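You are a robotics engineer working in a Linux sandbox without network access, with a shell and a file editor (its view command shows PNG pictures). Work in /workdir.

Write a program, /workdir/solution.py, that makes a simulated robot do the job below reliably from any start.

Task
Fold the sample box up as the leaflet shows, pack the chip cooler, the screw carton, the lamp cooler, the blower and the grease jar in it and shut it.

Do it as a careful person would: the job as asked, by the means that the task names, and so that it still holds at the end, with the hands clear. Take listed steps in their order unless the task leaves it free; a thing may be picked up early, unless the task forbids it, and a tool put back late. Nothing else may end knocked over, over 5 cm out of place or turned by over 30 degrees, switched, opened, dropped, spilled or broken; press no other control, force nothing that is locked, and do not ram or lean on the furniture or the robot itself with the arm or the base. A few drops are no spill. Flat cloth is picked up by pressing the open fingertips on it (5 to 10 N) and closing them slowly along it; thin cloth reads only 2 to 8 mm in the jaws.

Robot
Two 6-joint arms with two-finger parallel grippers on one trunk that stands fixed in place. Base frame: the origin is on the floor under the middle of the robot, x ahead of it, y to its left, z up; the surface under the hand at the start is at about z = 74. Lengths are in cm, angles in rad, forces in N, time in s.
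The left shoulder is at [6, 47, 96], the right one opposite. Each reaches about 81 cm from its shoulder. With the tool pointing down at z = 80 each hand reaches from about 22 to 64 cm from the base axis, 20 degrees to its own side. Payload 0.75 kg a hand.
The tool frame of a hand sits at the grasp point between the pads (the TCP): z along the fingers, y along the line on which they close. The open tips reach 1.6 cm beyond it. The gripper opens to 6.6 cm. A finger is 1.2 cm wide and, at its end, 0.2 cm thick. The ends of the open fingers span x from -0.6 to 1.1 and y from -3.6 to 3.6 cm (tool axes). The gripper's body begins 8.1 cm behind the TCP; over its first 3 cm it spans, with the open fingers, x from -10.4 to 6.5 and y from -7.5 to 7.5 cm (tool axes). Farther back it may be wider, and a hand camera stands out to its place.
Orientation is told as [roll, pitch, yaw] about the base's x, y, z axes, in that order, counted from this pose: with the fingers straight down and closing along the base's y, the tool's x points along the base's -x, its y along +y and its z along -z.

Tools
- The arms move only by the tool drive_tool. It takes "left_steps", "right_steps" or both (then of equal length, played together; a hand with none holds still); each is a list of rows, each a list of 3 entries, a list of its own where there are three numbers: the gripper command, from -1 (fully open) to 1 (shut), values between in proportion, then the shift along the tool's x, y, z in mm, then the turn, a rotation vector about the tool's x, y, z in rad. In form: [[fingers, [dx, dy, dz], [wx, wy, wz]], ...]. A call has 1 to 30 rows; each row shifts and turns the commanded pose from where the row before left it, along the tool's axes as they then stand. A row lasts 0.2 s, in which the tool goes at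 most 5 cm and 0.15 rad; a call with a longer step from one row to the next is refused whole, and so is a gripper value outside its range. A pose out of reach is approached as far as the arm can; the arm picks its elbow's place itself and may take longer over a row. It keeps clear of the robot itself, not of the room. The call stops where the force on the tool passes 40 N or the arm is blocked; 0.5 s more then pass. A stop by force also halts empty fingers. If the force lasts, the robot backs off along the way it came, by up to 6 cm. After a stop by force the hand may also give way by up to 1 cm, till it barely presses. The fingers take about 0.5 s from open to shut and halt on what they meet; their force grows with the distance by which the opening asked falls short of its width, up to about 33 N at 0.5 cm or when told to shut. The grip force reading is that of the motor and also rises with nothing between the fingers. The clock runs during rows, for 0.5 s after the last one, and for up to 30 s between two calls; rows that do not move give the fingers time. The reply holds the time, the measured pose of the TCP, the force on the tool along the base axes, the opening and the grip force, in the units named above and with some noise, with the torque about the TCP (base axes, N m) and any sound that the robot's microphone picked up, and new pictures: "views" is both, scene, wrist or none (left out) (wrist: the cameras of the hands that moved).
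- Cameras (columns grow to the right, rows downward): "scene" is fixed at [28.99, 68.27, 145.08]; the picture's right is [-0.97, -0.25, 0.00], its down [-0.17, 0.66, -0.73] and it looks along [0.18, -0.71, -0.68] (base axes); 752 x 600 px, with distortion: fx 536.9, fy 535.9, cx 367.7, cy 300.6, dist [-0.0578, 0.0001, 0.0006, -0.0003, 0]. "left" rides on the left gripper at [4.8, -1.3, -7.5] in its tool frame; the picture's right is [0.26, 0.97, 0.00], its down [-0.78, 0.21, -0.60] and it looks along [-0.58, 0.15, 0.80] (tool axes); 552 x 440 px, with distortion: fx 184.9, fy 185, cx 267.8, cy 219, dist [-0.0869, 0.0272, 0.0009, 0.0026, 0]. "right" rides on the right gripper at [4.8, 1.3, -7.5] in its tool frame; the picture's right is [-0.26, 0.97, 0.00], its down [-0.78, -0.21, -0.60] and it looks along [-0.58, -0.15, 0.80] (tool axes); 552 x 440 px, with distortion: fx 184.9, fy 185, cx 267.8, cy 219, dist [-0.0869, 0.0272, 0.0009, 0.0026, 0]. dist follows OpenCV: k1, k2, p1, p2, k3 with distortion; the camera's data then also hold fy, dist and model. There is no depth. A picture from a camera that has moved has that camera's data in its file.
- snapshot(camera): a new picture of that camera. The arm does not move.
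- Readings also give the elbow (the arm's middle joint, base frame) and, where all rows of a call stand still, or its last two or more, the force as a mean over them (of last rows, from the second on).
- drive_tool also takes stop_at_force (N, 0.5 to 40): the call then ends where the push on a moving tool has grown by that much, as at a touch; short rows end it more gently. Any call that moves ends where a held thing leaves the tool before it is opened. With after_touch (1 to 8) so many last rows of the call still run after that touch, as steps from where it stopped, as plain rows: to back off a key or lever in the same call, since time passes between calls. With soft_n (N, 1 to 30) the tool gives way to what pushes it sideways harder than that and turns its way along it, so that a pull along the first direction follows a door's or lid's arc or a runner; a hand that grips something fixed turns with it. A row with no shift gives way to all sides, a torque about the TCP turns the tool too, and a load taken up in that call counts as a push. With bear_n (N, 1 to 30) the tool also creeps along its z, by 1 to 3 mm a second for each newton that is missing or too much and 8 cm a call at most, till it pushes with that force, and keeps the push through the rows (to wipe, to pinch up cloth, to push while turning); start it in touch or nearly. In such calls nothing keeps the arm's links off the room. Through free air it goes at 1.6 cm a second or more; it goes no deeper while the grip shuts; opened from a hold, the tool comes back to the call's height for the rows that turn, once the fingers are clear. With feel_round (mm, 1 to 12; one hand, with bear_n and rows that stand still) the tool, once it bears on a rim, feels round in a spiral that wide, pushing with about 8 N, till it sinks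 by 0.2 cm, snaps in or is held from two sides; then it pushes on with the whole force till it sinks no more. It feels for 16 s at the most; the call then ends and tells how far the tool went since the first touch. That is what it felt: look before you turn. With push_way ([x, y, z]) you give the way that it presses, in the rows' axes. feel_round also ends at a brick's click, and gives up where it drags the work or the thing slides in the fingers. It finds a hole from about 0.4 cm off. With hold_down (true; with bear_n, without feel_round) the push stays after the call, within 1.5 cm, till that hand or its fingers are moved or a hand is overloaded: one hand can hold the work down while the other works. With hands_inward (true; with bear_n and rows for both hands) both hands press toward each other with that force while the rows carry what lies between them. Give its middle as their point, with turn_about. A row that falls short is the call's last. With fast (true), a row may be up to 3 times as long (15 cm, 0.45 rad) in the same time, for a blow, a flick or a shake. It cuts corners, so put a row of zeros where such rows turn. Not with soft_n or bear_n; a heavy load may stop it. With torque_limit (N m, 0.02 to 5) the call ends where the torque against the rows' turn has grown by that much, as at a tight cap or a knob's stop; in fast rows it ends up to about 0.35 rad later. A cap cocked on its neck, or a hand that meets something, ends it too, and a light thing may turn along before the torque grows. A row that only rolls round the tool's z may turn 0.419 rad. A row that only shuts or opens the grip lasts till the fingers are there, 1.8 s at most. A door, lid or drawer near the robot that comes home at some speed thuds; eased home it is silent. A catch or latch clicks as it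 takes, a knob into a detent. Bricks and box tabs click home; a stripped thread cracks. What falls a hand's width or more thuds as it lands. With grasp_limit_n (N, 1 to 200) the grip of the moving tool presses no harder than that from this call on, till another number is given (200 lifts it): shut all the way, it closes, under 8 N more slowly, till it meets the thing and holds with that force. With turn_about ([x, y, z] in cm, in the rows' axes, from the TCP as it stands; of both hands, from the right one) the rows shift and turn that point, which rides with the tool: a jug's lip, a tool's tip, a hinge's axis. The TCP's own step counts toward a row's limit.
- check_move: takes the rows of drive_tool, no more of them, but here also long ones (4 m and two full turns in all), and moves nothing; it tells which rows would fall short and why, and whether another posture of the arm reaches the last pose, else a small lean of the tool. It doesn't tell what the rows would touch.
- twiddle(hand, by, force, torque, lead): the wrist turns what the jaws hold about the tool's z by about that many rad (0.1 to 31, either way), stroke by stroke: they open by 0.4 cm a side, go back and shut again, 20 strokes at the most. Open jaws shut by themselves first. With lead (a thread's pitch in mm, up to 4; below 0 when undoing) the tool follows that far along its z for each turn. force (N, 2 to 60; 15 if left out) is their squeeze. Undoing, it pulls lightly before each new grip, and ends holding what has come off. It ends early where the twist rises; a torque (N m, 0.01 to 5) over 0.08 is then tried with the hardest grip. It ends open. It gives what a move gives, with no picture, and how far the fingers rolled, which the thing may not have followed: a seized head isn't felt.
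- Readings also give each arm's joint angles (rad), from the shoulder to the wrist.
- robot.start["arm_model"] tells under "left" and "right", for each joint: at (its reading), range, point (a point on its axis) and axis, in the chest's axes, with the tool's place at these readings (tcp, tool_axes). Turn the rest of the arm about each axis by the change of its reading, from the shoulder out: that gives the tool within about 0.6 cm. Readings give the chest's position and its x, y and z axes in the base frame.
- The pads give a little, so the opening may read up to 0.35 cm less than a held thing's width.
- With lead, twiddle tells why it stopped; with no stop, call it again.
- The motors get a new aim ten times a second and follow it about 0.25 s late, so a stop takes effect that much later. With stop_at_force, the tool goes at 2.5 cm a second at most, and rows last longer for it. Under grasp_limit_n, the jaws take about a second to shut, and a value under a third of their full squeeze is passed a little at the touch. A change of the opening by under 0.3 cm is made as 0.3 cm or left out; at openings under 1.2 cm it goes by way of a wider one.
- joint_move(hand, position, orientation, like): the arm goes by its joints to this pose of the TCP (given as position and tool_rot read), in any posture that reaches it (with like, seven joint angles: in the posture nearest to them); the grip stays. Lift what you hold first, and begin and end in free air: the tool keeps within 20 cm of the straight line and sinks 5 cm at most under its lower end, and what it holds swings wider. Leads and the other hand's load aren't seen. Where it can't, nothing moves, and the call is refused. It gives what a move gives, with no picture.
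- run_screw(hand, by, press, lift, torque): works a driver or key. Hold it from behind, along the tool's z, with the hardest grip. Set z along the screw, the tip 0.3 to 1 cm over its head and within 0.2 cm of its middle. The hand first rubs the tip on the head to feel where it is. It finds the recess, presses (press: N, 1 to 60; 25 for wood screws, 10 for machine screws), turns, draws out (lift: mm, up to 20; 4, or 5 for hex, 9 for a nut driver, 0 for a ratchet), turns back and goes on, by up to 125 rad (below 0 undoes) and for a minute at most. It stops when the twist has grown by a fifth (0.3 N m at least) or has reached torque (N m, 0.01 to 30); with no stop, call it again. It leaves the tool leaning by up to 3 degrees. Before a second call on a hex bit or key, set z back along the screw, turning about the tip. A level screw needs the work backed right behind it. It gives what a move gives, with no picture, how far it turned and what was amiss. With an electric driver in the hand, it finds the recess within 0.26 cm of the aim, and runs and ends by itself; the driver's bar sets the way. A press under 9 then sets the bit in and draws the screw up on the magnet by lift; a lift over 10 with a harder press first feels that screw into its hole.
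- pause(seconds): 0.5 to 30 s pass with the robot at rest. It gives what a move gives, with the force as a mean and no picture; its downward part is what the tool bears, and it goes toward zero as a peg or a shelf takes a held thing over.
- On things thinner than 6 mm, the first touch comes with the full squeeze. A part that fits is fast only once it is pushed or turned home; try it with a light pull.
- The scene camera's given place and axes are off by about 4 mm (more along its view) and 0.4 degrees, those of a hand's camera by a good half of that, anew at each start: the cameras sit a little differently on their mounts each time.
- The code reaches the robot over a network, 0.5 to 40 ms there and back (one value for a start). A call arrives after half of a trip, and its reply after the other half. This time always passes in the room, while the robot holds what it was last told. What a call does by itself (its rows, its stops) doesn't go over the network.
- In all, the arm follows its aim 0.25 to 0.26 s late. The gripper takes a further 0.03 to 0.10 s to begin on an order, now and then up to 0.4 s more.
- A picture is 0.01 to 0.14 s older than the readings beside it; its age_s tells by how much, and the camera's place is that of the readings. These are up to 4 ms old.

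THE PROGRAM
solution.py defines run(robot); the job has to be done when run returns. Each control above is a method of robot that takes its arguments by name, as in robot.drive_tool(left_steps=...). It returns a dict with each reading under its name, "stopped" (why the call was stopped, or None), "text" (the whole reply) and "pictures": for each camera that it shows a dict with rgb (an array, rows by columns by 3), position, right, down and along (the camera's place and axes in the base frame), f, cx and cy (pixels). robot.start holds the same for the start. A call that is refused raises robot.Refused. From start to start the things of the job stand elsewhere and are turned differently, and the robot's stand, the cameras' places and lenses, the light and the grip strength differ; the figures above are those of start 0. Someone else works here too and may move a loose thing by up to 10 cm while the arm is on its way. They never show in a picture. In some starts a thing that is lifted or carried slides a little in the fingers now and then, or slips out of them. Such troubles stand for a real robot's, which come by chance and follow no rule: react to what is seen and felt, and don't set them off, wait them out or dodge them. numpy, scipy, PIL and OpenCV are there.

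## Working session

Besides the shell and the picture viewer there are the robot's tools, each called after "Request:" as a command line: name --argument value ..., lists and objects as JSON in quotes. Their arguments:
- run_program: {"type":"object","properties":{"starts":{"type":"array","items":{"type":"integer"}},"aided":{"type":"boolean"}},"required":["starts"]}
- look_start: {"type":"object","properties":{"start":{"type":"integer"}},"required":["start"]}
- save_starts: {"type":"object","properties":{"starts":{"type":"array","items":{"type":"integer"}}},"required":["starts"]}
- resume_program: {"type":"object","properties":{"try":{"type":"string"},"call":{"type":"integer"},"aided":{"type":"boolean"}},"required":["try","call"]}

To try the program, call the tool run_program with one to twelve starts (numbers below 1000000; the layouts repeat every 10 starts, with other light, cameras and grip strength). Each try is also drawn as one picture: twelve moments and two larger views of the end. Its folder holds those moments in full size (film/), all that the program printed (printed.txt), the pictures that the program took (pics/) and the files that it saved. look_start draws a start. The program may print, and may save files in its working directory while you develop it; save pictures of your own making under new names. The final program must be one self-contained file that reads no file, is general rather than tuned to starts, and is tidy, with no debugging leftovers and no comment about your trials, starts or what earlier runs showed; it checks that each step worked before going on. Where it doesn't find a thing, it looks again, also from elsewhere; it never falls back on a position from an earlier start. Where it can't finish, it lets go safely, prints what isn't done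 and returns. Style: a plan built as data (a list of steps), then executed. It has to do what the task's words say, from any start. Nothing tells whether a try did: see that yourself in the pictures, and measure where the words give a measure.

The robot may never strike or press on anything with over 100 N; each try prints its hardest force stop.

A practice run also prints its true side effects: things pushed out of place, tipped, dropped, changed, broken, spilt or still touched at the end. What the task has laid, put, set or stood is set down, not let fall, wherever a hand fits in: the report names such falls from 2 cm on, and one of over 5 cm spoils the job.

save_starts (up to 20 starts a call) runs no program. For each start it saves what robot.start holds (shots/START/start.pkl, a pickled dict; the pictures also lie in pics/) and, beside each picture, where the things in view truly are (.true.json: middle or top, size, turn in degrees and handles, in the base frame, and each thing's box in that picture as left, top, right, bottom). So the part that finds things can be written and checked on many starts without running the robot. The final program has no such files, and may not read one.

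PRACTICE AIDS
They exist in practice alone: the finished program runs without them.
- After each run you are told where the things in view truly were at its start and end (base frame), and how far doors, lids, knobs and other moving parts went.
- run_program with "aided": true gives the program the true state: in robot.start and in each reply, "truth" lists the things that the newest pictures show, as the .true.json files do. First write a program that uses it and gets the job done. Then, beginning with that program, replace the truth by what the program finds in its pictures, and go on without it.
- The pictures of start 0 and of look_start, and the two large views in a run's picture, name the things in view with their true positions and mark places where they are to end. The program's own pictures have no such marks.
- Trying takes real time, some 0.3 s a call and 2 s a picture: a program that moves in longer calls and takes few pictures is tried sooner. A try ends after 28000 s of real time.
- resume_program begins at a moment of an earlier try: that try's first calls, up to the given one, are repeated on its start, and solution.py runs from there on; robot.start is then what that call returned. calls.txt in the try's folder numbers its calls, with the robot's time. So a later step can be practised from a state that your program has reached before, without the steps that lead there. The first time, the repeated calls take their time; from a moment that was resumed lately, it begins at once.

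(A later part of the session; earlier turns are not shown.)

Request:
run_program --starts '[300,301,302,303,304,305,306,307,308,309]' --aided true

```text
start 300: the program ran to its end; ended at 613 s after 287 calls; force stops 0; side effects: none; picture: runs/123_start300/film.png
truly, at the start (base frame, cm): sample box middle [41.3, 3.5, 74.1], turned 4.0 degrees; chip cooler middle [34.8, -24.4, 75.2], turned -83.0 degrees; sample box inside top [41.3, 3.7, 74.3], turned 4.0 degrees; screw carton middle [39.9, -33.1, 75.1], turned -101.0 degrees; lamp cooler middle [47.6, -24.3, 75.2], turned -84.0 degrees; blower middle [55.8, -20.5, 75.0], turned -103.0 degrees; grease jar middle [53.2, -37.1, 75.4], turned -64.0 degrees; sample box left side middle [28.6, 2.6, 74.1], turned to 0.0 degrees (shut 90.0, open 0.0); sample box inner wall middle [42.5, -13.4, 74.1], turned to -0.0 degrees (shut 90.0, open 0.0); sample box left back ear middle [27.9, 13.8, 74.1], turned to 0.0 degrees (shut 90.0, open 0.0); sample box wall top middle [42.3, -10.6, 74.1], turned to -0.0 degrees (shut 90.0, open 0.0); sample box left front ear middle [29.4, -8.6, 74.1], turned to -0.0 degrees (shut 90.0, open 0.0); sample box back wall middle [40.6, 14.7, 74.1], turned to -0.0 degrees (shut 90.0, open 0.0); sample box front wall middle [42.1, -7.7, 74.1], turned to -0.0 degrees (shut 90.0, open 0.0); sample box left lid wing middle [28.2, 24.9, 74.1], turned to 0.0 degrees (shut 90.0, open 0.0); sample box lid middle [39.8, 25.4, 74.1], turned to 0.0 degrees (shut 90.0, open 0.0)
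truly, at the end (base frame, cm): sample box middle [42.2, 2.9, 74.2], turned 7.0 degrees; chip cooler middle [34.8, -24.4, 75.2], turned -83.0 degrees; sample box inside top [42.1, 3.1, 74.3], turned 7.0 degrees; screw carton middle [39.9, -33.1, 75.1], turned -101.0 degrees; lamp cooler middle [47.6, -24.3, 75.2], turned -84.0 degrees; blower middle [55.8, -20.5, 75.0], turned -103.0 degrees; grease jar middle [53.2, -37.1, 75.4], turned -64.0 degrees; sample box lid flap middle [38.0, 34.8, 74.2], turned to 0.0 degrees (shut 90.0, open 0.0); sample box lid middle [39.3, 24.7, 74.1], turned to 0.0 degrees (shut 90.0, open 0.0); sample box left lid wing middle [27.7, 23.5, 74.2], turned to 0.1 degrees (shut 90.0, open 0.0); sample box right lid wing middle [50.9, 26.5, 74.2], turned to 0.1 degrees (shut 90.0, open 0.0); sample box back wall middle [40.7, 14.1, 74.2], turned to -0.0 degrees (shut 90.0, open 0.0); sample box left back ear middle [28.1, 12.4, 74.2], turned to 0.0 degrees (shut 90.0, open 0.0); sample box inner wall middle [44.3, -13.9, 74.2], turned to -0.0 degrees (shut 90.0, open 0.0); sample box left front ear middle [31.0, -9.9, 74.2], turned to 0.0 degrees (shut 90.0, open 0.0); sample box right back ear middle [53.3, 15.6, 74.2], turned to 0.0 degrees (shut 90.0, open 0.0)
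truly, parts that move: sample box left side turns from 90 (shut) to 0 (open) degrees: 0 at the start, 0 to 0 on the way, 0 at the end; sample box inner wall turns from 90 (shut) to 0 (open) degrees: -0 at the start, -0 to -0 on the way, -0 at the end; sample box left back ear turns from 90 (shut) to 0 (open) degrees: 0 at the start, 0 to 0 on the way, 0 at the end; sample box wall top turns from 90 (shut) to 0 (open) degrees: -0 at the start, -0 to -0 on the way, -0 at the end; sample box left front ear turns from 90 (shut) to 0 (open) degrees: -0 at the start, -0 to -0 on the way, 0 at the end; sample box back wall turns from 90 (shut) to 0 (open) degrees: -0 at the start, -0 to -0 on the way, -0 at the end; sample box front wall turns from 90 (shut) to 0 (open) degrees: -0 at the start, -0 to -0 on the way, 0 at the end; sample box left lid wing turns from 90 (shut) to 0 (open) degrees: 0 at the start, 0 to 0.1 on the way, 0.1 at the end
FAILED 0 a hand was stopped on its way

start 301: the program ran to its end; ended at 390 s after 191 calls; force stops 0; side effects: none; picture: runs/123_start301/film.png
truly, at the start (base frame, cm): sample box middle [42.0, 3.9, 74.1], turned 13.0 degrees; chip cooler middle [36.5, -21.9, 75.2], turned -65.0 degrees; sample box inside top [42.0, 4.0, 74.3], turned 13.0 degrees; screw carton middle [42.6, -34.2, 75.1], turned -107.0 degrees; lamp cooler middle [46.3, -25.4, 75.2], turned -98.0 degrees; blower middle [60.3, -19.6, 75.0], turned -125.0 degrees; grease jar middle [57.0, -35.9, 75.4], turned -105.0 degrees; sample box left side middle [29.6, 1.0, 74.1], turned to 0.0 degrees (shut 90.0, open 0.0); sample box left front ear middle [32.1, -9.9, 74.1], turned to -0.0 degrees (shut 90.0, open 0.0); sample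 box left back ear middle [27.1, 11.9, 74.1], turned to 0.0 degrees (shut 90.0, open 0.0); sample box front wall middle [44.5, -7.1, 74.1], turned to -0.0 degrees (shut 90.0, open 0.0); sample box back wall middle [39.5, 14.8, 74.1], turned to -0.0 degrees (shut 90.0, open 0.0); sample box wall top middle [45.2, -9.9, 74.1], turned to -0.0 degrees (shut 90.0, open 0.0); sample box inner wall middle [45.8, -12.6, 74.1], turned to -0.0 degrees (shut 90.0, open 0.0); sample box left lid wing middle [25.6, 23.0, 74.1], turned to 0.0 degrees (shut 90.0, open 0.0); sample box right side middle [54.4, 6.7, 74.1], turned to 0.0 degrees (shut 90.0, open 0.0)
truly, at the end (base frame, cm): sample box middle [40.1, 10.2, 74.2], turned 1.0 degrees; chip cooler middle [36.5, -21.9, 75.2], turned -65.0 degrees; sample box inside top [40.1, 10.3, 74.3], turned 1.0 degrees; screw carton middle [42.6, -34.2, 75.1], turned -107.0 degrees; lamp cooler middle [46.3, -25.4, 75.2], turned -98.0 degrees; blower middle [60.3, -19.6, 75.0], turned -125.0 degrees; grease jar middle [57.0, -35.9, 75.4], turned -105.0 degrees; sample box left side middle [29.6, 9.9, 76.7], turned to 82.8 degrees (shut 90.0, open 0.0); sample box left back ear middle [29.3, 21.1, 76.7], turned to -1.0 degrees (shut 90.0, open 0.0); sample box left front ear middle [29.8, -1.3, 76.7], turned to -1.0 degrees (shut 90.0, open 0.0); sample box back wall middle [39.8, 21.4, 74.1], turned to -0.0 degrees (shut 90.0, open 0.0); sample box front wall middle [40.4, -1.0, 74.2], turned to 0.2 degrees (shut 90.0, open 0.0); sample box wall top middle [40.4, -3.9, 74.2], turned to 0.1 degrees (shut 90.0, open 0.0); sample box right side middle [50.5, 10.4, 76.7], turned to 83.7 degrees (shut 90.0, open 0.0); sample box inner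 wall middle [40.5, -6.8, 74.2], turned to -0.0 degrees (shut 90.0, open 0.0); sample box left lid wing middle [27.9, 32.2, 74.2], turned to 0.0 degrees (shut 90.0, open 0.0)
truly, parts that move: sample box left side turns from 90 (shut) to 0 (open) degrees: 0 at the start, 0 to 139.2 on the way, 82.8 at the end; sample box left front ear turns from 90 (shut) to 0 (open) degrees: -0 at the start, -6.7 to -0 on the way, -1 at the end; sample box left back ear turns from 90 (shut) to 0 (open) degrees: 0 at the start, -6.8 to 0.2 on the way, -1 at the end; sample box front wall turns from 90 (shut) to 0 (open) degrees: -0 at the start, -0 to 3.2 on the way, 0.2 at the end; sample box back wall turns from 90 (shut) to 0 (open) degrees: -0 at the start, -1.8 to 7.4 on the way, -0 at the end; sample box wall top turns from 90 (shut) to 0 (open) degrees: -0 at the start, -0 to 0.1 on the way, 0.1 at the end; sample box inner wall turns from 90 (shut) to 0 (open) degrees: -0 at the start, -0 to -0 on the way, -0 at the end; sample box left lid wing turns from 90 (shut) to 0 (open) degrees: 0 at the start, 0 to 0 on the way, 0 at the end
blank now at [42.6  4.6 15.8] for [45.   7.5 29. ]

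start 302: the program ran to its end; ended at 442 s after 222 calls; force stops 0; side effects: none; picture: runs/123_start302/film.png
truly, at the start (base frame, cm): sample box middle [45.5, 3.9, 74.1], turned 0.0 degrees; chip cooler middle [34.9, -27.6, 75.2], turned -71.0 degrees; sample box inside top [45.5, 4.0, 74.3], turned 0.0 degrees; screw carton middle [46.1, -31.2, 75.1], turned -122.0 degrees; lamp cooler middle [48.9, -22.2, 75.2], turned -76.0 degrees; blower middle [59.6, -18.5, 75.0], turned -126.0 degrees; grease jar middle [57.7, -33.8, 75.4], turned -109.0 degrees; sample box left side middle [32.8, 3.9, 74.1], turned to 0.0 degrees (shut 90.0, open 0.0); sample box left back ear middle [32.9, 15.1, 74.1], turned to 0.0 degrees (shut 90.0, open 0.0); sample box left front ear middle [32.8, -7.4, 74.1], turned to -0.0 degrees (shut 90.0, open 0.0); sample box back wall middle [45.6, 15.1, 74.1], turned to -0.0 degrees (shut 90.0, open 0.0); sample box front wall middle [45.5, -7.4, 74.1], turned to -0.0 degrees (shut 90.0, open 0.0); sample box wall top middle [45.5, -10.3, 74.1], turned to -0.0 degrees (shut 90.0, open 0.0); sample box left lid wing middle [33.9, 26.1, 74.1], turned to 0.0 degrees (shut 90.0, open 0.0); sample box inner wall middle [45.5, -13.1, 74.1], turned to -0.0 degrees (shut 90.0, open 0.0); sample box lid middle [45.6, 25.8, 74.1], turned to 0.0 degrees (shut 90.0, open 0.0)
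truly, at the end (base frame, cm): sample box middle [40.0, 9.2, 74.2], turned 1.0 degrees; chip cooler middle [34.9, -27.6, 75.2], turned -71.0 degrees; sample box inside top [40.0, 9.4, 74.3], turned 1.0 degrees; screw carton middle [46.1, -31.2, 75.1], turned -122.0 degrees; lamp cooler middle [48.9, -22.2, 75.2], turned -76.0 degrees; blower middle [59.6, -18.5, 75.0], turned -126.0 degrees; grease jar middle [57.7, -33.8, 75.4], turned -109.0 degrees; sample box left side middle [29.6, 9.1, 76.7], turned to 83.9 degrees (shut 90.0, open 0.0); sample box left back ear middle [29.4, 20.2, 76.7], turned to -1.0 degrees (shut 90.0, open 0.0); sample box left front ear middle [29.7, -2.2, 76.7], turned to -0.9 degrees (shut 90.0, open 0.0); sample box back wall middle [39.9, 20.4, 74.2], turned to -0.2 degrees (shut 90.0, open 0.0); sample box front wall middle [40.1, -2.0, 74.2], turned to 0.3 degrees (shut 90.0, open 0.0); sample box wall top middle [40.2, -4.9, 74.2], turned to -0.0 degrees (shut 90.0, open 0.0); sample box right side middle [50.4, 9.3, 76.7], turned to 85.0 degrees (shut 90.0, open 0.0); sample box inner wall middle [40.2, -7.8, 74.2], turned to 0.0 degrees (shut 90.0, open 0.0); sample box left lid wing middle [28.1, 31.3, 74.2], turned to 0.0 degrees (shut 90.0, open 0.0)
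truly, parts that move: sample box left side turns from 90 (shut) to 0 (open) degrees: 0 at the start, 0 to 140.9 on the way, 83.9 at the end; sample box left back ear turns from 90 (shut) to 0 (open) degrees: 0 at the start, -10.2 to 0 on the way, -1 at the end; sample box left front ear turns from 90 (shut) to 0 (open) degrees: -0 at the start, -10 to -0 on the way, -0.9 at the end; sample box back wall turns from 90 (shut) to 0 (open) degrees: -0 at the start, -1.6 to 8.7 on the way, -0.2 at the end; sample box front wall turns from 90 (shut) to 0 (open) degrees: -0 at the start, -0 to 3.5 on the way, 0.3 at the end; sample box wall top turns from 90 (shut) to 0 (open) degrees: -0 at the start, -0 to -0 on the way, -0 at the end; sample box left lid wing turns from 90 (shut) to 0 (open) degrees: 0 at the start, 0 to 0.1 on the way, 0 at the end; sample box inner wall turns from 90 (shut) to 0 (open) degrees: -0 at the start, -0 to -0 on the way, 0 at the end
blank now at [46.   3.5  2.2] for [48.5  1.5 18. ]

start 303: the program ran to its end; ended at 405 s after 198 calls; force stops 0; side effects: none; picture: runs/123_start303/film.png
truly, at the start (base frame, cm): sample box middle [43.2, 5.6, 74.1], turned 6.0 degrees; chip cooler middle [33.5, -22.9, 75.2], turned -62.0 degrees; sample box inside top [43.2, 5.8, 74.3], turned 6.0 degrees; screw carton middle [35.7, -34.8, 75.1], turned -73.0 degrees; lamp cooler middle [47.2, -22.1, 75.2], turned -85.0 degrees; blower middle [55.6, -20.0, 75.0], turned -75.0 degrees; grease jar middle [54.6, -37.5, 75.4], turned -120.0 degrees; sample box left side middle [30.6, 4.4, 74.1], turned to 0.0 degrees (shut 90.0, open 0.0); sample box left front ear middle [31.7, -6.8, 74.1], turned to -0.0 degrees (shut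 90.0, open 0.0); sample box left back ear middle [29.5, 15.5, 74.1], turned to 0.0 degrees (shut 90.0, open 0.0); sample box front wall middle [44.3, -5.6, 74.1], turned to -0.0 degrees (shut 90.0, open 0.0); sample box back wall middle [42.1, 16.8, 74.1], turned to -0.0 degrees (shut 90.0, open 0.0); sample box wall top middle [44.6, -8.5, 74.1], turned to -0.0 degrees (shut 90.0, open 0.0); sample box inner wall middle [44.9, -11.3, 74.1], turned to -0.0 degrees (shut 90.0, open 0.0); sample box right side middle [55.9, 6.8, 74.1], turned to 0.0 degrees (shut 90.0, open 0.0); sample box left lid wing middle [29.4, 26.6, 74.1], turned to 0.0 degrees (shut 90.0, open 0.0)
truly, at the end (base frame, cm): sample box middle [39.5, 9.9, 74.2], turned 1.0 degrees; chip cooler middle [33.5, -22.9, 75.2], turned -62.0 degrees; sample box inside top [39.5, 10.0, 74.3], turned 1.0 degrees; screw carton middle [35.7, -34.8, 75.1], turned -73.0 degrees; lamp cooler middle [47.2, -22.1, 75.2], turned -85.0 degrees; blower middle [55.6, -20.0, 75.0], turned -75.0 degrees; grease jar middle [54.6, -37.5, 75.4], turned -120.0 degrees; sample box left side middle [29.1, 9.6, 76.7], turned to 83.9 degrees (shut 90.0, open 0.0); sample box left back ear middle [28.8, 20.8, 76.7], turned to -1.0 degrees (shut 90.0, open 0.0); sample box left front ear middle [29.3, -1.6, 76.7], turned to -1.0 degrees (shut 90.0, open 0.0); sample box back wall middle [39.3, 21.1, 74.1], turned to -0.0 degrees (shut 90.0, open 0.0); sample box front wall middle [39.8, -1.4, 74.2], turned to 0.1 degrees (shut 90.0, open 0.0); sample box wall top middle [39.8, -4.2, 74.2], turned to 0.1 degrees (shut 90.0, open 0.0); sample box right side middle [49.9, 10.1, 76.7], turned to 85.0 degrees (shut 90.0, open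 0.0); sample box inner wall middle [39.9, -7.1, 74.2], turned to -0.0 degrees (shut 90.0, open 0.0); sample box left lid wing middle [27.3, 31.8, 74.2], turned to 0.1 degrees (shut 90.0, open 0.0)
truly, parts that move: sample box left side turns from 90 (shut) to 0 (open) degrees: 0 at the start, 0 to 140.8 on the way, 83.9 at the end; sample box left front ear turns from 90 (shut) to 0 (open) degrees: -0 at the start, -10 to -0 on the way, -1 at the end; sample box left back ear turns from 90 (shut) to 0 (open) degrees: 0 at the start, -10.2 to 0 on the way, -1 at the end; sample box front wall turns from 90 (shut) to 0 (open) degrees: -0 at the start, -0 to 3.3 on the way, 0.1 at the end; sample box back wall turns from 90 (shut) to 0 (open) degrees: -0 at the start, -1.7 to 8.1 on the way, -0 at the end; sample box wall top turns from 90 (shut) to 0 (open) degrees: -0 at the start, -0 to 0.1 on the way, 0.1 at the end; sample box inner wall turns from 90 (shut) to 0 (open) degrees: -0 at the start, -0 to -0 on the way, -0 at the end; sample box right side turns from 90 (shut) to 0 (open) degrees: 0 at the start, 0 to 143.3 on the way, 85 at the end
blank now at [43.1  4.   7.9] for [42.5  1.  19. ]

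start 304: the program ran to its end; ended at 378 s after 192 calls; force stops 0; side effects: none; picture: runs/123_start304/film.png
truly, at the start (base frame, cm): sample box middle [41.3, 7.0, 74.1], turned -9.0 degrees; chip cooler middle [37.5, -23.6, 75.2], turned -95.0 degrees; sample box inside top [41.3, 7.2, 74.3], turned -9.0 degrees; screw carton middle [36.5, -35.3, 75.1], turned -85.0 degrees; lamp cooler middle [48.1, -20.3, 75.2], turned -67.0 degrees; blower middle [55.9, -26.2, 75.0], turned -68.0 degrees; grease jar middle [48.8, -33.4, 75.4], turned -93.0 degrees; sample box left front ear middle [27.0, -2.2, 74.1], turned to -0.0 degrees (shut 90.0, open 0.0); sample box left side middle [28.7, 8.9, 74.1], turned to 0.0 degrees (shut 90.0, open 0.0); sample box front wall middle [39.6, -4.1, 74.1], turned to -0.0 degrees (shut 90.0, open 0.0); sample box wall top middle [39.1, -7.0, 74.1], turned to -0.0 degrees (shut 90.0, open 0.0); sample box inner wall middle [38.7, -9.8, 74.1], turned to -0.0 degrees (shut 90.0, open 0.0); sample box left back ear middle [30.5, 20.0, 74.1], turned to 0.0 degrees (shut 90.0, open 0.0); sample box back wall middle [43.0, 18.1, 74.1], turned to -0.0 degrees (shut 90.0, open 0.0); sample box right front ear middle [52.1, -6.1, 74.1], turned to -0.0 degrees (shut 90.0, open 0.0); sample box right side middle [53.9, 5.0, 74.1], turned to 0.0 degrees (shut 90.0, open 0.0)
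truly, at the end (base frame, cm): sample box middle [39.8, 9.6, 74.2], turned 1.0 degrees; chip cooler middle [37.5, -23.6, 75.2], turned -95.0 degrees; sample box inside top [39.8, 9.8, 74.3], turned 1.0 degrees; screw carton middle [36.5, -35.3, 75.1], turned -85.0 degrees; lamp cooler middle [48.1, -20.3, 75.2], turned -67.0 degrees; blower middle [55.9, -26.2, 75.0], turned -68.0 degrees; grease jar middle [48.8, -33.4, 75.4], turned -93.0 degrees; sample box left side middle [29.4, 9.5, 76.7], turned to 83.8 degrees (shut 90.0, open 0.0); sample box left back ear middle [29.2, 20.6, 76.7], turned to -1.0 degrees (shut 90.0, open 0.0); sample box left front ear middle [29.5, -1.8, 76.7], turned to -0.9 degrees (shut 90.0, open 0.0); sample box back wall middle [39.7, 20.8, 74.1], turned to -0.0 degrees (shut 90.0, open 0.0); sample box front wall middle [39.9, -1.6, 74.2], turned to 0.3 degrees (shut 90.0, open 0.0); sample box wall top middle [40.0, -4.5, 74.2], turned to 0.1 degrees (shut 90.0, open 0.0); sample box right side middle [50.2, 9.7, 76.7], turned to 84.8 degrees (shut 90.0, open 0.0); sample box inner wall middle [40.0, -7.4, 74.2], turned to 0.0 degrees (shut 90.0, open 0.0); sample box left lid wing middle [27.8, 31.7, 74.2], turned to 0.1 degrees (shut 90.0, open 0.0)
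truly, parts that move: sample box left front ear turns from 90 (shut) to 0 (open) degrees: -0 at the start, -9.9 to -0 on the way, -0.9 at the end; sample box left side turns from 90 (shut) to 0 (open) degrees: 0 at the start, -0.8 to 140.8 on the way, 83.8 at the end; sample box front wall turns from 90 (shut) to 0 (open) degrees: -0 at the start, -0 to 3.1 on the way, 0.3 at the end; sample box wall top turns from 90 (shut) to 0 (open) degrees: -0 at the start, -0 to 0.2 on the way, 0.1 at the end; sample box inner wall turns from 90 (shut) to 0 (open) degrees: -0 at the start, -0 to -0 on the way, 0 at the end; sample box left back ear turns from 90 (shut) to 0 (open) degrees: 0 at the start, -10.1 to 0.2 on the way, -1 at the end; sample box back wall turns from 90 (shut) to 0 (open) degrees: -0 at the start, -1.6 to 8.3 on the way, -0 at the end; sample box right front ear turns from 90 (shut) to 0 (open) degrees: -0 at the start, -14.1 to 3.8 on the way, -1 at the end
blank now at [41.2  7.6 -7.1] for [39.5  9.   0. ]

start 305: the program ran to its end; ended at 405 s after 216 calls; force stops 0; side effects: none; picture: runs/123_start305/film.png
truly, at the start (base frame, cm): sample box middle [44.3, 5.5, 74.1], turned -1.0 degrees; chip cooler middle [40.8, -25.3, 75.2], turned -91.0 degrees; sample box inside top [44.3, 5.7, 74.3], turned -1.0 degrees; screw carton middle [49.3, -33.8, 75.1], turned -88.0 degrees; lamp cooler middle [49.5, -19.9, 75.2], turned -71.0 degrees; blower middle [60.0, -19.5, 75.0], turned -92.0 degrees; grease jar middle [48.3, -26.9, 75.4], turned -87.0 degrees; sample box left side middle [31.6, 5.6, 74.1], turned to 0.0 degrees (shut 90.0, open 0.0); sample box left front ear middle [31.5, -5.6, 74.1], turned to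 -0.0 degrees (shut 90.0, open 0.0); sample box front wall middle [44.2, -5.7, 74.1], turned to -0.0 degrees (shut 90.0, open 0.0); sample box wall top middle [44.2, -8.6, 74.1], turned to -0.0 degrees (shut 90.0, open 0.0); sample box left back ear middle [31.8, 16.8, 74.1], turned to 0.0 degrees (shut 90.0, open 0.0); sample box inner wall middle [44.1, -11.5, 74.1], turned to -0.0 degrees (shut 90.0, open 0.0); sample box back wall middle [44.5, 16.7, 74.1], turned to -0.0 degrees (shut 90.0, open 0.0); sample box right side middle [57.0, 5.3, 74.1], turned to 0.0 degrees (shut 90.0, open 0.0); sample box right front ear middle [56.9, -5.9, 74.1], turned to -0.0 degrees (shut 90.0, open 0.0)
truly, at the end (base frame, cm): sample box middle [39.5, 9.1, 74.2], turned 0.0 degrees; chip cooler middle [40.8, -25.3, 75.2], turned -91.0 degrees; sample box inside top [39.5, 9.3, 74.3], turned 0.0 degrees; screw carton middle [49.3, -33.8, 75.1], turned -88.0 degrees; lamp cooler middle [49.5, -19.9, 75.2], turned -71.0 degrees; blower middle [60.0, -19.5, 75.0], turned -92.0 degrees; grease jar middle [48.3, -26.9, 75.4], turned -87.0 degrees; sample box left side middle [29.1, 9.0, 76.7], turned to 84.0 degrees (shut 90.0, open 0.0); sample box left back ear middle [29.0, 20.2, 76.7], turned to -1.0 degrees (shut 90.0, open 0.0); sample box left front ear middle [29.1, -2.2, 76.7], turned to -0.9 degrees (shut 90.0, open 0.0); sample box back wall middle [39.5, 20.3, 74.1], turned to -0.0 degrees (shut 90.0, open 0.0); sample box front wall middle [39.6, -2.1, 74.2], turned to 0.5 degrees (shut 90.0, open 0.0); sample box wall top middle [39.6, -5.0, 74.2], turned to 0.2 degrees (shut 90.0, open 0.0); sample box right side middle [49.9, 9.1, 76.7], turned to 84.5 degrees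 (shut 90.0, open 0.0); sample box inner wall middle [39.6, -7.9, 74.2], turned to 0.0 degrees (shut 90.0, open 0.0); sample box left lid wing middle [27.7, 31.3, 74.2], turned to 0.1 degrees (shut 90.0, open 0.0)
truly, parts that move: sample box left side turns from 90 (shut) to 0 (open) degrees: 0 at the start, 0 to 141 on the way, 84 at the end; sample box left front ear turns from 90 (shut) to 0 (open) degrees: -0 at the start, -10.3 to 0.3 on the way, -0.9 at the end; sample box front wall turns from 90 (shut) to 0 (open) degrees: -0 at the start, -0 to 3.7 on the way, 0.5 at the end; sample box wall top turns from 90 (shut) to 0 (open) degrees: -0 at the start, -0 to 0.2 on the way, 0.2 at the end; sample box left back ear turns from 90 (shut) to 0 (open) degrees: 0 at the start, -10.6 to 0 on the way, -1 at the end; sample box inner wall turns from 90 (shut) to 0 (open) degrees: -0 at the start, -0 to -0 on the way, 0 at the end; sample box back wall turns from 90 (shut) to 0 (open) degrees: -0 at the start, -1.8 to 8.4 on the way, -0 at the end; sample box right side turns from 90 (shut) to 0 (open) degrees: 0 at the start, 0 to 142.3 on the way, 84.5 at the end
blank now at [45.   6.4  3. ] for [47.  8. 24.]

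start 306: the program ran to its end; ended at 418 s after 217 calls; force stops 0; side effects: none; picture: runs/123_start306/film.png
truly, at the start (base frame, cm): sample box middle [46.0, 6.7, 74.1], turned -11.0 degrees; chip cooler middle [38.1, -25.0, 75.2], turned -96.0 degrees; sample box inside top [46.1, 6.9, 74.3], turned -11.0 degrees; screw carton middle [50.5, -34.7, 75.1], turned -117.0 degrees; lamp cooler middle [48.2, -24.3, 75.2], turned -84.0 degrees; blower middle [61.3, -17.0, 75.0], turned -97.0 degrees; grease jar middle [57.6, -36.2, 75.4], turned -120.0 degrees; sample box left front ear middle [31.4, -1.8, 74.1], turned to -0.0 degrees (shut 90.0, open 0.0); sample box left side middle [33.6, 9.2, 74.1], turned to 0.0 degrees (shut 90.0, open 0.0); sample box front wall middle [43.8, -4.3, 74.1], turned to -0.0 degrees (shut 90.0, open 0.0); sample box wall top middle [43.3, -7.1, 74.1], turned to -0.0 degrees (shut 90.0, open 0.0); sample box inner wall middle [42.7, -9.9, 74.1], turned to -0.0 degrees (shut 90.0, open 0.0); sample box left back ear middle [35.8, 20.2, 74.1], turned to 0.0 degrees (shut 90.0, open 0.0); sample box back wall middle [48.3, 17.7, 74.1], turned to -0.0 degrees (shut 90.0, open 0.0); sample box right front ear middle [56.3, -6.8, 74.1], turned to -0.0 degrees (shut 90.0, open 0.0); sample box right side middle [58.5, 4.2, 74.1], turned to 0.0 degrees (shut 90.0, open 0.0)
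truly, at the end (base frame, cm): sample box middle [40.0, 9.6, 74.2], turned 1.0 degrees; chip cooler middle [38.1, -25.0, 75.2], turned -96.0 degrees; sample box inside top [40.0, 9.7, 74.3], turned 1.0 degrees; screw carton middle [50.5, -34.7, 75.1], turned -117.0 degrees; lamp cooler middle [48.2, -24.3, 75.2], turned -84.0 degrees; blower middle [61.3, -17.0, 75.0], turned -97.0 degrees; grease jar middle [57.6, -36.2, 75.4], turned -120.0 degrees; sample box left side middle [29.6, 9.4, 76.7], turned to 84.1 degrees (shut 90.0, open 0.0); sample box left back ear middle [29.4, 20.6, 76.7], turned to -1.0 degrees (shut 90.0, open 0.0); sample box left front ear middle [29.7, -1.8, 76.7], turned to -0.9 degrees (shut 90.0, open 0.0); sample box back wall middle [39.8, 20.8, 74.2], turned to 0.0 degrees (shut 90.0, open 0.0); sample box front wall middle [40.2, -1.7, 74.2], turned to 0.2 degrees (shut 90.0, open 0.0); sample box wall top middle [40.2, -4.5, 74.2], turned to 0.0 degrees (shut 90.0, open 0.0); sample box right side middle [50.4, 9.7, 76.7], turned to 84.7 degrees (shut 90.0, open 0.0); sample box inner wall middle [40.2, -7.4, 74.2], turned to 0.0 degrees (shut 90.0, open 0.0); sample box left lid wing middle [28.0, 31.7, 74.2], turned to 0.0 degrees (shut 90.0, open 0.0)
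truly, parts that move: sample box left front ear turns from 90 (shut) to 0 (open) degrees: -0 at the start, -10.6 to -0 on the way, -0.9 at the end; sample box left side turns from 90 (shut) to 0 (open) degrees: 0 at the start, 0 to 141.1 on the way, 84.1 at the end; sample box front wall turns from 90 (shut) to 0 (open) degrees: -0 at the start, -0 to 3.7 on the way, 0.2 at the end; sample box wall top turns from 90 (shut) to 0 (open) degrees: -0 at the start, -0 to -0 on the way, 0 at the end; sample box inner wall turns from 90 (shut) to 0 (open) degrees: -0 at the start, -0 to -0 on the way, 0 at the end; sample box left back ear turns from 90 (shut) to 0 (open) degrees: 0 at the start, -10.9 to 0 on the way, -1 at the end; sample box back wall turns from 90 (shut) to 0 (open) degrees: -0 at the start, -1.7 to 8.2 on the way, 0 at the end; sample box right front ear turns from 90 (shut) to 0 (open) degrees: -0 at the start, -14.2 to 4 on the way, -1 at the end
blank now at [ 45.8   6.8 -12. ] for [ 42.    8.5 -26. ]

start 307: the program ran to its end; ended at 427 s after 209 calls; force stops 0; side effects: none; picture: runs/123_start307/film.png
truly, at the start (base frame, cm): sample box middle [47.7, 5.3, 74.1], turned -3.0 degrees; chip cooler middle [38.0, -20.7, 75.2], turned -107.0 degrees; sample box inside top [47.7, 5.5, 74.3], turned -3.0 degrees; screw carton middle [40.5, -32.7, 75.1], turned -101.0 degrees; lamp cooler middle [49.4, -21.7, 75.2], turned -74.0 degrees; blower middle [57.9, -20.9, 75.0], turned -125.0 degrees; grease jar middle [64.0, -30.4, 75.4], turned -112.0 degrees; sample box left side middle [35.0, 6.0, 74.1], turned to 0.0 degrees (shut 90.0, open 0.0); sample box left front ear middle [34.4, -5.2, 74.1], turned to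 -0.0 degrees (shut 90.0, open 0.0); sample box left back ear middle [35.6, 17.2, 74.1], turned to 0.0 degrees (shut 90.0, open 0.0); sample box front wall middle [47.1, -5.9, 74.1], turned to -0.0 degrees (shut 90.0, open 0.0); sample box wall top middle [46.9, -8.8, 74.1], turned to -0.0 degrees (shut 90.0, open 0.0); sample box inner wall middle [46.8, -11.6, 74.1], turned to -0.0 degrees (shut 90.0, open 0.0); sample box back wall middle [48.3, 16.5, 74.1], turned to -0.0 degrees (shut 90.0, open 0.0); sample box right side middle [60.4, 4.6, 74.1], turned to 0.0 degrees (shut 90.0, open 0.0); sample box left lid wing middle [37.3, 28.2, 74.1], turned to 0.0 degrees (shut 90.0, open 0.0)
truly, at the end (base frame, cm): sample box middle [40.1, 9.7, 74.2], turned 1.0 degrees; chip cooler middle [38.0, -20.7, 75.2], turned -107.0 degrees; sample box inside top [40.1, 9.9, 74.3], turned 1.0 degrees; screw carton middle [40.5, -32.7, 75.1], turned -101.0 degrees; lamp cooler middle [49.4, -21.7, 75.2], turned -74.0 degrees; blower middle [57.9, -20.9, 75.0], turned -125.0 degrees; grease jar middle [64.0, -30.4, 75.4], turned -112.0 degrees; sample box left side middle [29.7, 9.6, 76.7], turned to 83.2 degrees (shut 90.0, open 0.0); sample box left back ear middle [29.5, 20.7, 76.7], turned to -0.9 degrees (shut 90.0, open 0.0); sample box left front ear middle [29.8, -1.7, 76.7], turned to -1.1 degrees (shut 90.0, open 0.0); sample box back wall middle [40.0, 20.9, 74.2], turned to -0.1 degrees (shut 90.0, open 0.0); sample box front wall middle [40.3, -1.5, 74.2], turned to 0.5 degrees (shut 90.0, open 0.0); sample box wall top middle [40.3, -4.4, 74.2], turned to 0.2 degrees (shut 90.0, open 0.0); sample box right side middle [50.5, 9.9, 76.7], turned to 84.6 degrees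 (shut 90.0, open 0.0); sample box inner wall middle [40.4, -7.2, 74.2], turned to 0.0 degrees (shut 90.0, open 0.0); sample box left lid wing middle [28.2, 31.8, 74.2], turned to 0.0 degrees (shut 90.0, open 0.0)
truly, parts that move: sample box left side turns from 90 (shut) to 0 (open) degrees: 0 at the start, 0 to 139.8 on the way, 83.2 at the end; sample box left front ear turns from 90 (shut) to 0 (open) degrees: -0 at the start, -7.8 to -0 on the way, -1.1 at the end; sample box left back ear turns from 90 (shut) to 0 (open) degrees: 0 at the start, -8 to 0 on the way, -0.9 at the end; sample box front wall turns from 90 (shut) to 0 (open) degrees: -0 at the start, -0 to 4 on the way, 0.5 at the end; sample box wall top turns from 90 (shut) to 0 (open) degrees: -0 at the start, -0 to 0.3 on the way, 0.2 at the end; sample box inner wall turns from 90 (shut) to 0 (open) degrees: -0 at the start, -0 to -0 on the way, 0 at the end; sample box back wall turns from 90 (shut) to 0 (open) degrees: -0 at the start, -1.8 to 7 on the way, -0.1 at the end; sample box right side turns from 90 (shut) to 0 (open) degrees: 0 at the start, 0 to 142.4 on the way, 84.6 at the end
blank now at [48.1  6.1 -1.8] for [49.   8.5  4. ]

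start 308: the program ran to its end; ended at 420 s after 218 calls; force stops 0; side effects: none; picture: runs/123_start308/film.png
truly, at the start (base frame, cm): sample box middle [43.1, 4.1, 74.1], turned -23.0 degrees; chip cooler middle [35.2, -19.4, 75.2], turned -79.0 degrees; sample box inside top [43.1, 4.2, 74.3], turned -23.0 degrees; screw carton middle [37.5, -32.5, 75.1], turned -84.0 degrees; lamp cooler middle [45.8, -23.9, 75.2], turned -129.0 degrees; blower middle [62.5, -19.5, 75.0], turned -63.0 degrees; grease jar middle [51.0, -33.5, 75.4], turned -76.0 degrees; sample box left front ear middle [27.0, -1.3, 74.1], turned to -0.0 degrees (shut 90.0, open 0.0); sample box left side middle [31.4, 9.0, 74.1], turned to 0.0 degrees (shut 90.0, open 0.0); sample box front wall middle [38.7, -6.3, 74.1], turned to -0.0 degrees (shut 90.0, open 0.0); sample box inner wall middle [36.5, -11.5, 74.1], turned to -0.0 degrees (shut 90.0, open 0.0); sample box wall top middle [37.6, -8.9, 74.1], turned to -0.0 degrees (shut 90.0, open 0.0); sample box right front ear middle [50.4, -11.2, 74.1], turned to -0.0 degrees (shut 90.0, open 0.0); sample box left back ear middle [35.7, 19.3, 74.1], turned to 0.0 degrees (shut 90.0, open 0.0); sample box back wall middle [47.5, 14.4, 74.1], turned to -0.0 degrees (shut 90.0, open 0.0); sample box right side middle [54.8, -0.9, 74.1], turned to 0.0 degrees (shut 90.0, open 0.0)
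truly, at the end (base frame, cm): sample box middle [40.1, 10.0, 74.2], turned 1.0 degrees; chip cooler middle [34.8, -25.7, 75.2], turned -76.0 degrees; sample box inside top [40.1, 10.2, 74.3], turned 1.0 degrees; screw carton middle [37.5, -32.5, 75.1], turned -84.0 degrees; lamp cooler middle [45.8, -23.9, 75.2], turned -129.0 degrees; blower middle [62.5, -19.5, 75.0], turned -63.0 degrees; grease jar middle [51.0, -33.5, 75.4], turned -76.0 degrees; sample box left side middle [29.7, 9.8, 76.7], turned to 84.0 degrees (shut 90.0, open 0.0); sample box left back ear middle [29.5, 21.0, 76.7], turned to -1.0 degrees (shut 90.0, open 0.0); sample box left front ear middle [29.9, -1.4, 76.7], turned to -0.8 degrees (shut 90.0, open 0.0); sample box back wall middle [39.9, 21.2, 74.2], turned to -0.0 degrees (shut 90.0, open 0.0); sample box front wall middle [40.3, -1.2, 74.2], turned to 0.3 degrees (shut 90.0, open 0.0); sample box wall top middle [40.4, -4.1, 74.2], turned to 0.1 degrees (shut 90.0, open 0.0); sample box right side middle [50.5, 10.2, 76.7], turned to 84.7 degrees (shut 90.0, open 0.0); sample box inner wall middle [40.4, -6.9, 74.2], turned to -0.0 degrees (shut 90.0, open 0.0); sample box left lid wing middle [28.1, 32.1, 74.2], turned to 0.0 degrees (shut 90.0, open 0.0)
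truly, parts that move: sample box left front ear turns from 90 (shut) to 0 (open) degrees: -0 at the start, -10.5 to -0 on the way, -0.8 at the end; sample box left side turns from 90 (shut) to 0 (open) degrees: 0 at the start, 0 to 141.1 on the way, 84 at the end; sample box front wall turns from 90 (shut) to 0 (open) degrees: -0 at the start, -0 to 3.8 on the way, 0.3 at the end; sample box inner wall turns from 90 (shut) to 0 (open) degrees: -0 at the start, -0 to -0 on the way, -0 at the end; sample box wall top turns from 90 (shut) to 0 (open) degrees: -0 at the start, -0 to 0.2 on the way, 0.1 at the end; sample box right front ear turns from 90 (shut) to 0 (open) degrees: -0 at the start, -13.5 to 3.6 on the way, -1 at the end; sample box left back ear turns from 90 (shut) to 0 (open) degrees: 0 at the start, -10.7 to 0 on the way, -1 at the end; sample box back wall turns from 90 (shut) to 0 (open) degrees: -0 at the start, -1.7 to 8.5 on the way, -0 at the end
blank now at [ 42.4   3.7 -24.1] for [ 40.5   3.  -30. ]

start 309: the program ran to its end; ended at 435 s after 235 calls; force stops 0; side effects: none; picture: runs/123_start309/film.png
truly, at the start (base frame, cm): sample box middle [42.6, 2.2, 74.1], turned -15.0 degrees; chip cooler middle [37.8, -20.7, 75.2], turned -95.0 degrees; sample box inside top [42.7, 2.4, 74.3], turned -15.0 degrees; screw carton middle [33.6, -32.4, 75.1], turned -96.0 degrees; lamp cooler middle [48.7, -23.3, 75.2], turned -96.0 degrees; blower middle [58.6, -18.1, 75.0], turned -102.0 degrees; grease jar middle [48.9, -35.5, 75.4], turned -87.0 degrees; sample box left side middle [30.3, 5.5, 74.1], turned to 0.0 degrees (shut 90.0, open 0.0); sample box left back ear middle [33.3, 16.3, 74.1], turned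 to 0.0 degrees (shut 90.0, open 0.0); sample box left front ear middle [27.4, -5.3, 74.1], turned to -0.0 degrees (shut 90.0, open 0.0); sample box back wall middle [45.6, 13.0, 74.1], turned to -0.0 degrees (shut 90.0, open 0.0); sample box front wall middle [39.7, -8.6, 74.1], turned to -0.0 degrees (shut 90.0, open 0.0); sample box wall top middle [38.9, -11.4, 74.1], turned to -0.0 degrees (shut 90.0, open 0.0); sample box inner wall middle [38.2, -14.2, 74.1], turned to -0.0 degrees (shut 90.0, open 0.0); sample box right side middle [54.9, -1.1, 74.1], turned to 0.0 degrees (shut 90.0, open 0.0); sample box left lid wing middle [37.2, 26.7, 74.1], turned to 0.0 degrees (shut 90.0, open 0.0)
truly, at the end (base frame, cm): sample box middle [39.9, 9.9, 74.2], turned 1.0 degrees; chip cooler middle [37.8, -20.7, 75.2], turned -95.0 degrees; sample box inside top [39.9, 10.1, 74.3], turned 1.0 degrees; screw carton middle [33.6, -32.4, 75.1], turned -96.0 degrees; lamp cooler middle [48.7, -23.3, 75.2], turned -96.0 degrees; blower middle [58.6, -18.1, 75.0], turned -102.0 degrees; grease jar middle [48.9, -35.5, 75.4], turned -87.0 degrees; sample box left side middle [29.4, 9.7, 76.7], turned to 82.8 degrees (shut 90.0, open 0.0); sample box left back ear middle [29.2, 20.8, 76.7], turned to -1.0 degrees (shut 90.0, open 0.0); sample box left front ear middle [29.6, -1.6, 76.7], turned to -0.9 degrees (shut 90.0, open 0.0); sample box back wall middle [39.7, 21.1, 74.2], turned to -0.0 degrees (shut 90.0, open 0.0); sample box front wall middle [40.1, -1.3, 74.2], turned to 0.5 degrees (shut 90.0, open 0.0); sample box wall top middle [40.2, -4.2, 74.2], turned to -0.0 degrees (shut 90.0, open 0.0); sample box right side middle [50.3, 10.1, 76.7], turned to 84.1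 degrees (shut 90.0, open 0.0); sample box inner wall middle [40.3, -7.1, 74.2], turned to 0.0 degrees (shut 90.0, open 0.0); sample box left lid wing middle [27.8, 31.9, 74.2], turned to 0.0 degrees (shut 90.0, open 0.0)
truly, parts that move: sample box left side turns from 90 (shut) to 0 (open) degrees: 0 at the start, 0 to 139.2 on the way, 82.8 at the end; sample box left back ear turns from 90 (shut) to 0 (open) degrees: 0 at the start, -6.8 to 0 on the way, -1 at the end; sample box left front ear turns from 90 (shut) to 0 (open) degrees: -0 at the start, -6.8 to -0 on the way, -0.9 at the end; sample box back wall turns from 90 (shut) to 0 (open) degrees: -0 at the start, -1.6 to 7.3 on the way, -0 at the end; sample box front wall turns from 90 (shut) to 0 (open) degrees: -0 at the start, -0 to 3.2 on the way, 0.5 at the end; sample box wall top turns from 90 (shut) to 0 (open) degrees: -0 at the start, -0 to -0 on the way, -0 at the end; sample box inner wall turns from 90 (shut) to 0 (open) degrees: -0 at the start, -0 to -0 on the way, 0 at the end; sample box right side turns from 90 (shut) to 0 (open) degrees: 0 at the start, 0 to 141.6 on the way, 84.1 at the end
blank now at [ 42.1   1.6 -14.7] for [ 40.    0.5 -12. ]
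```

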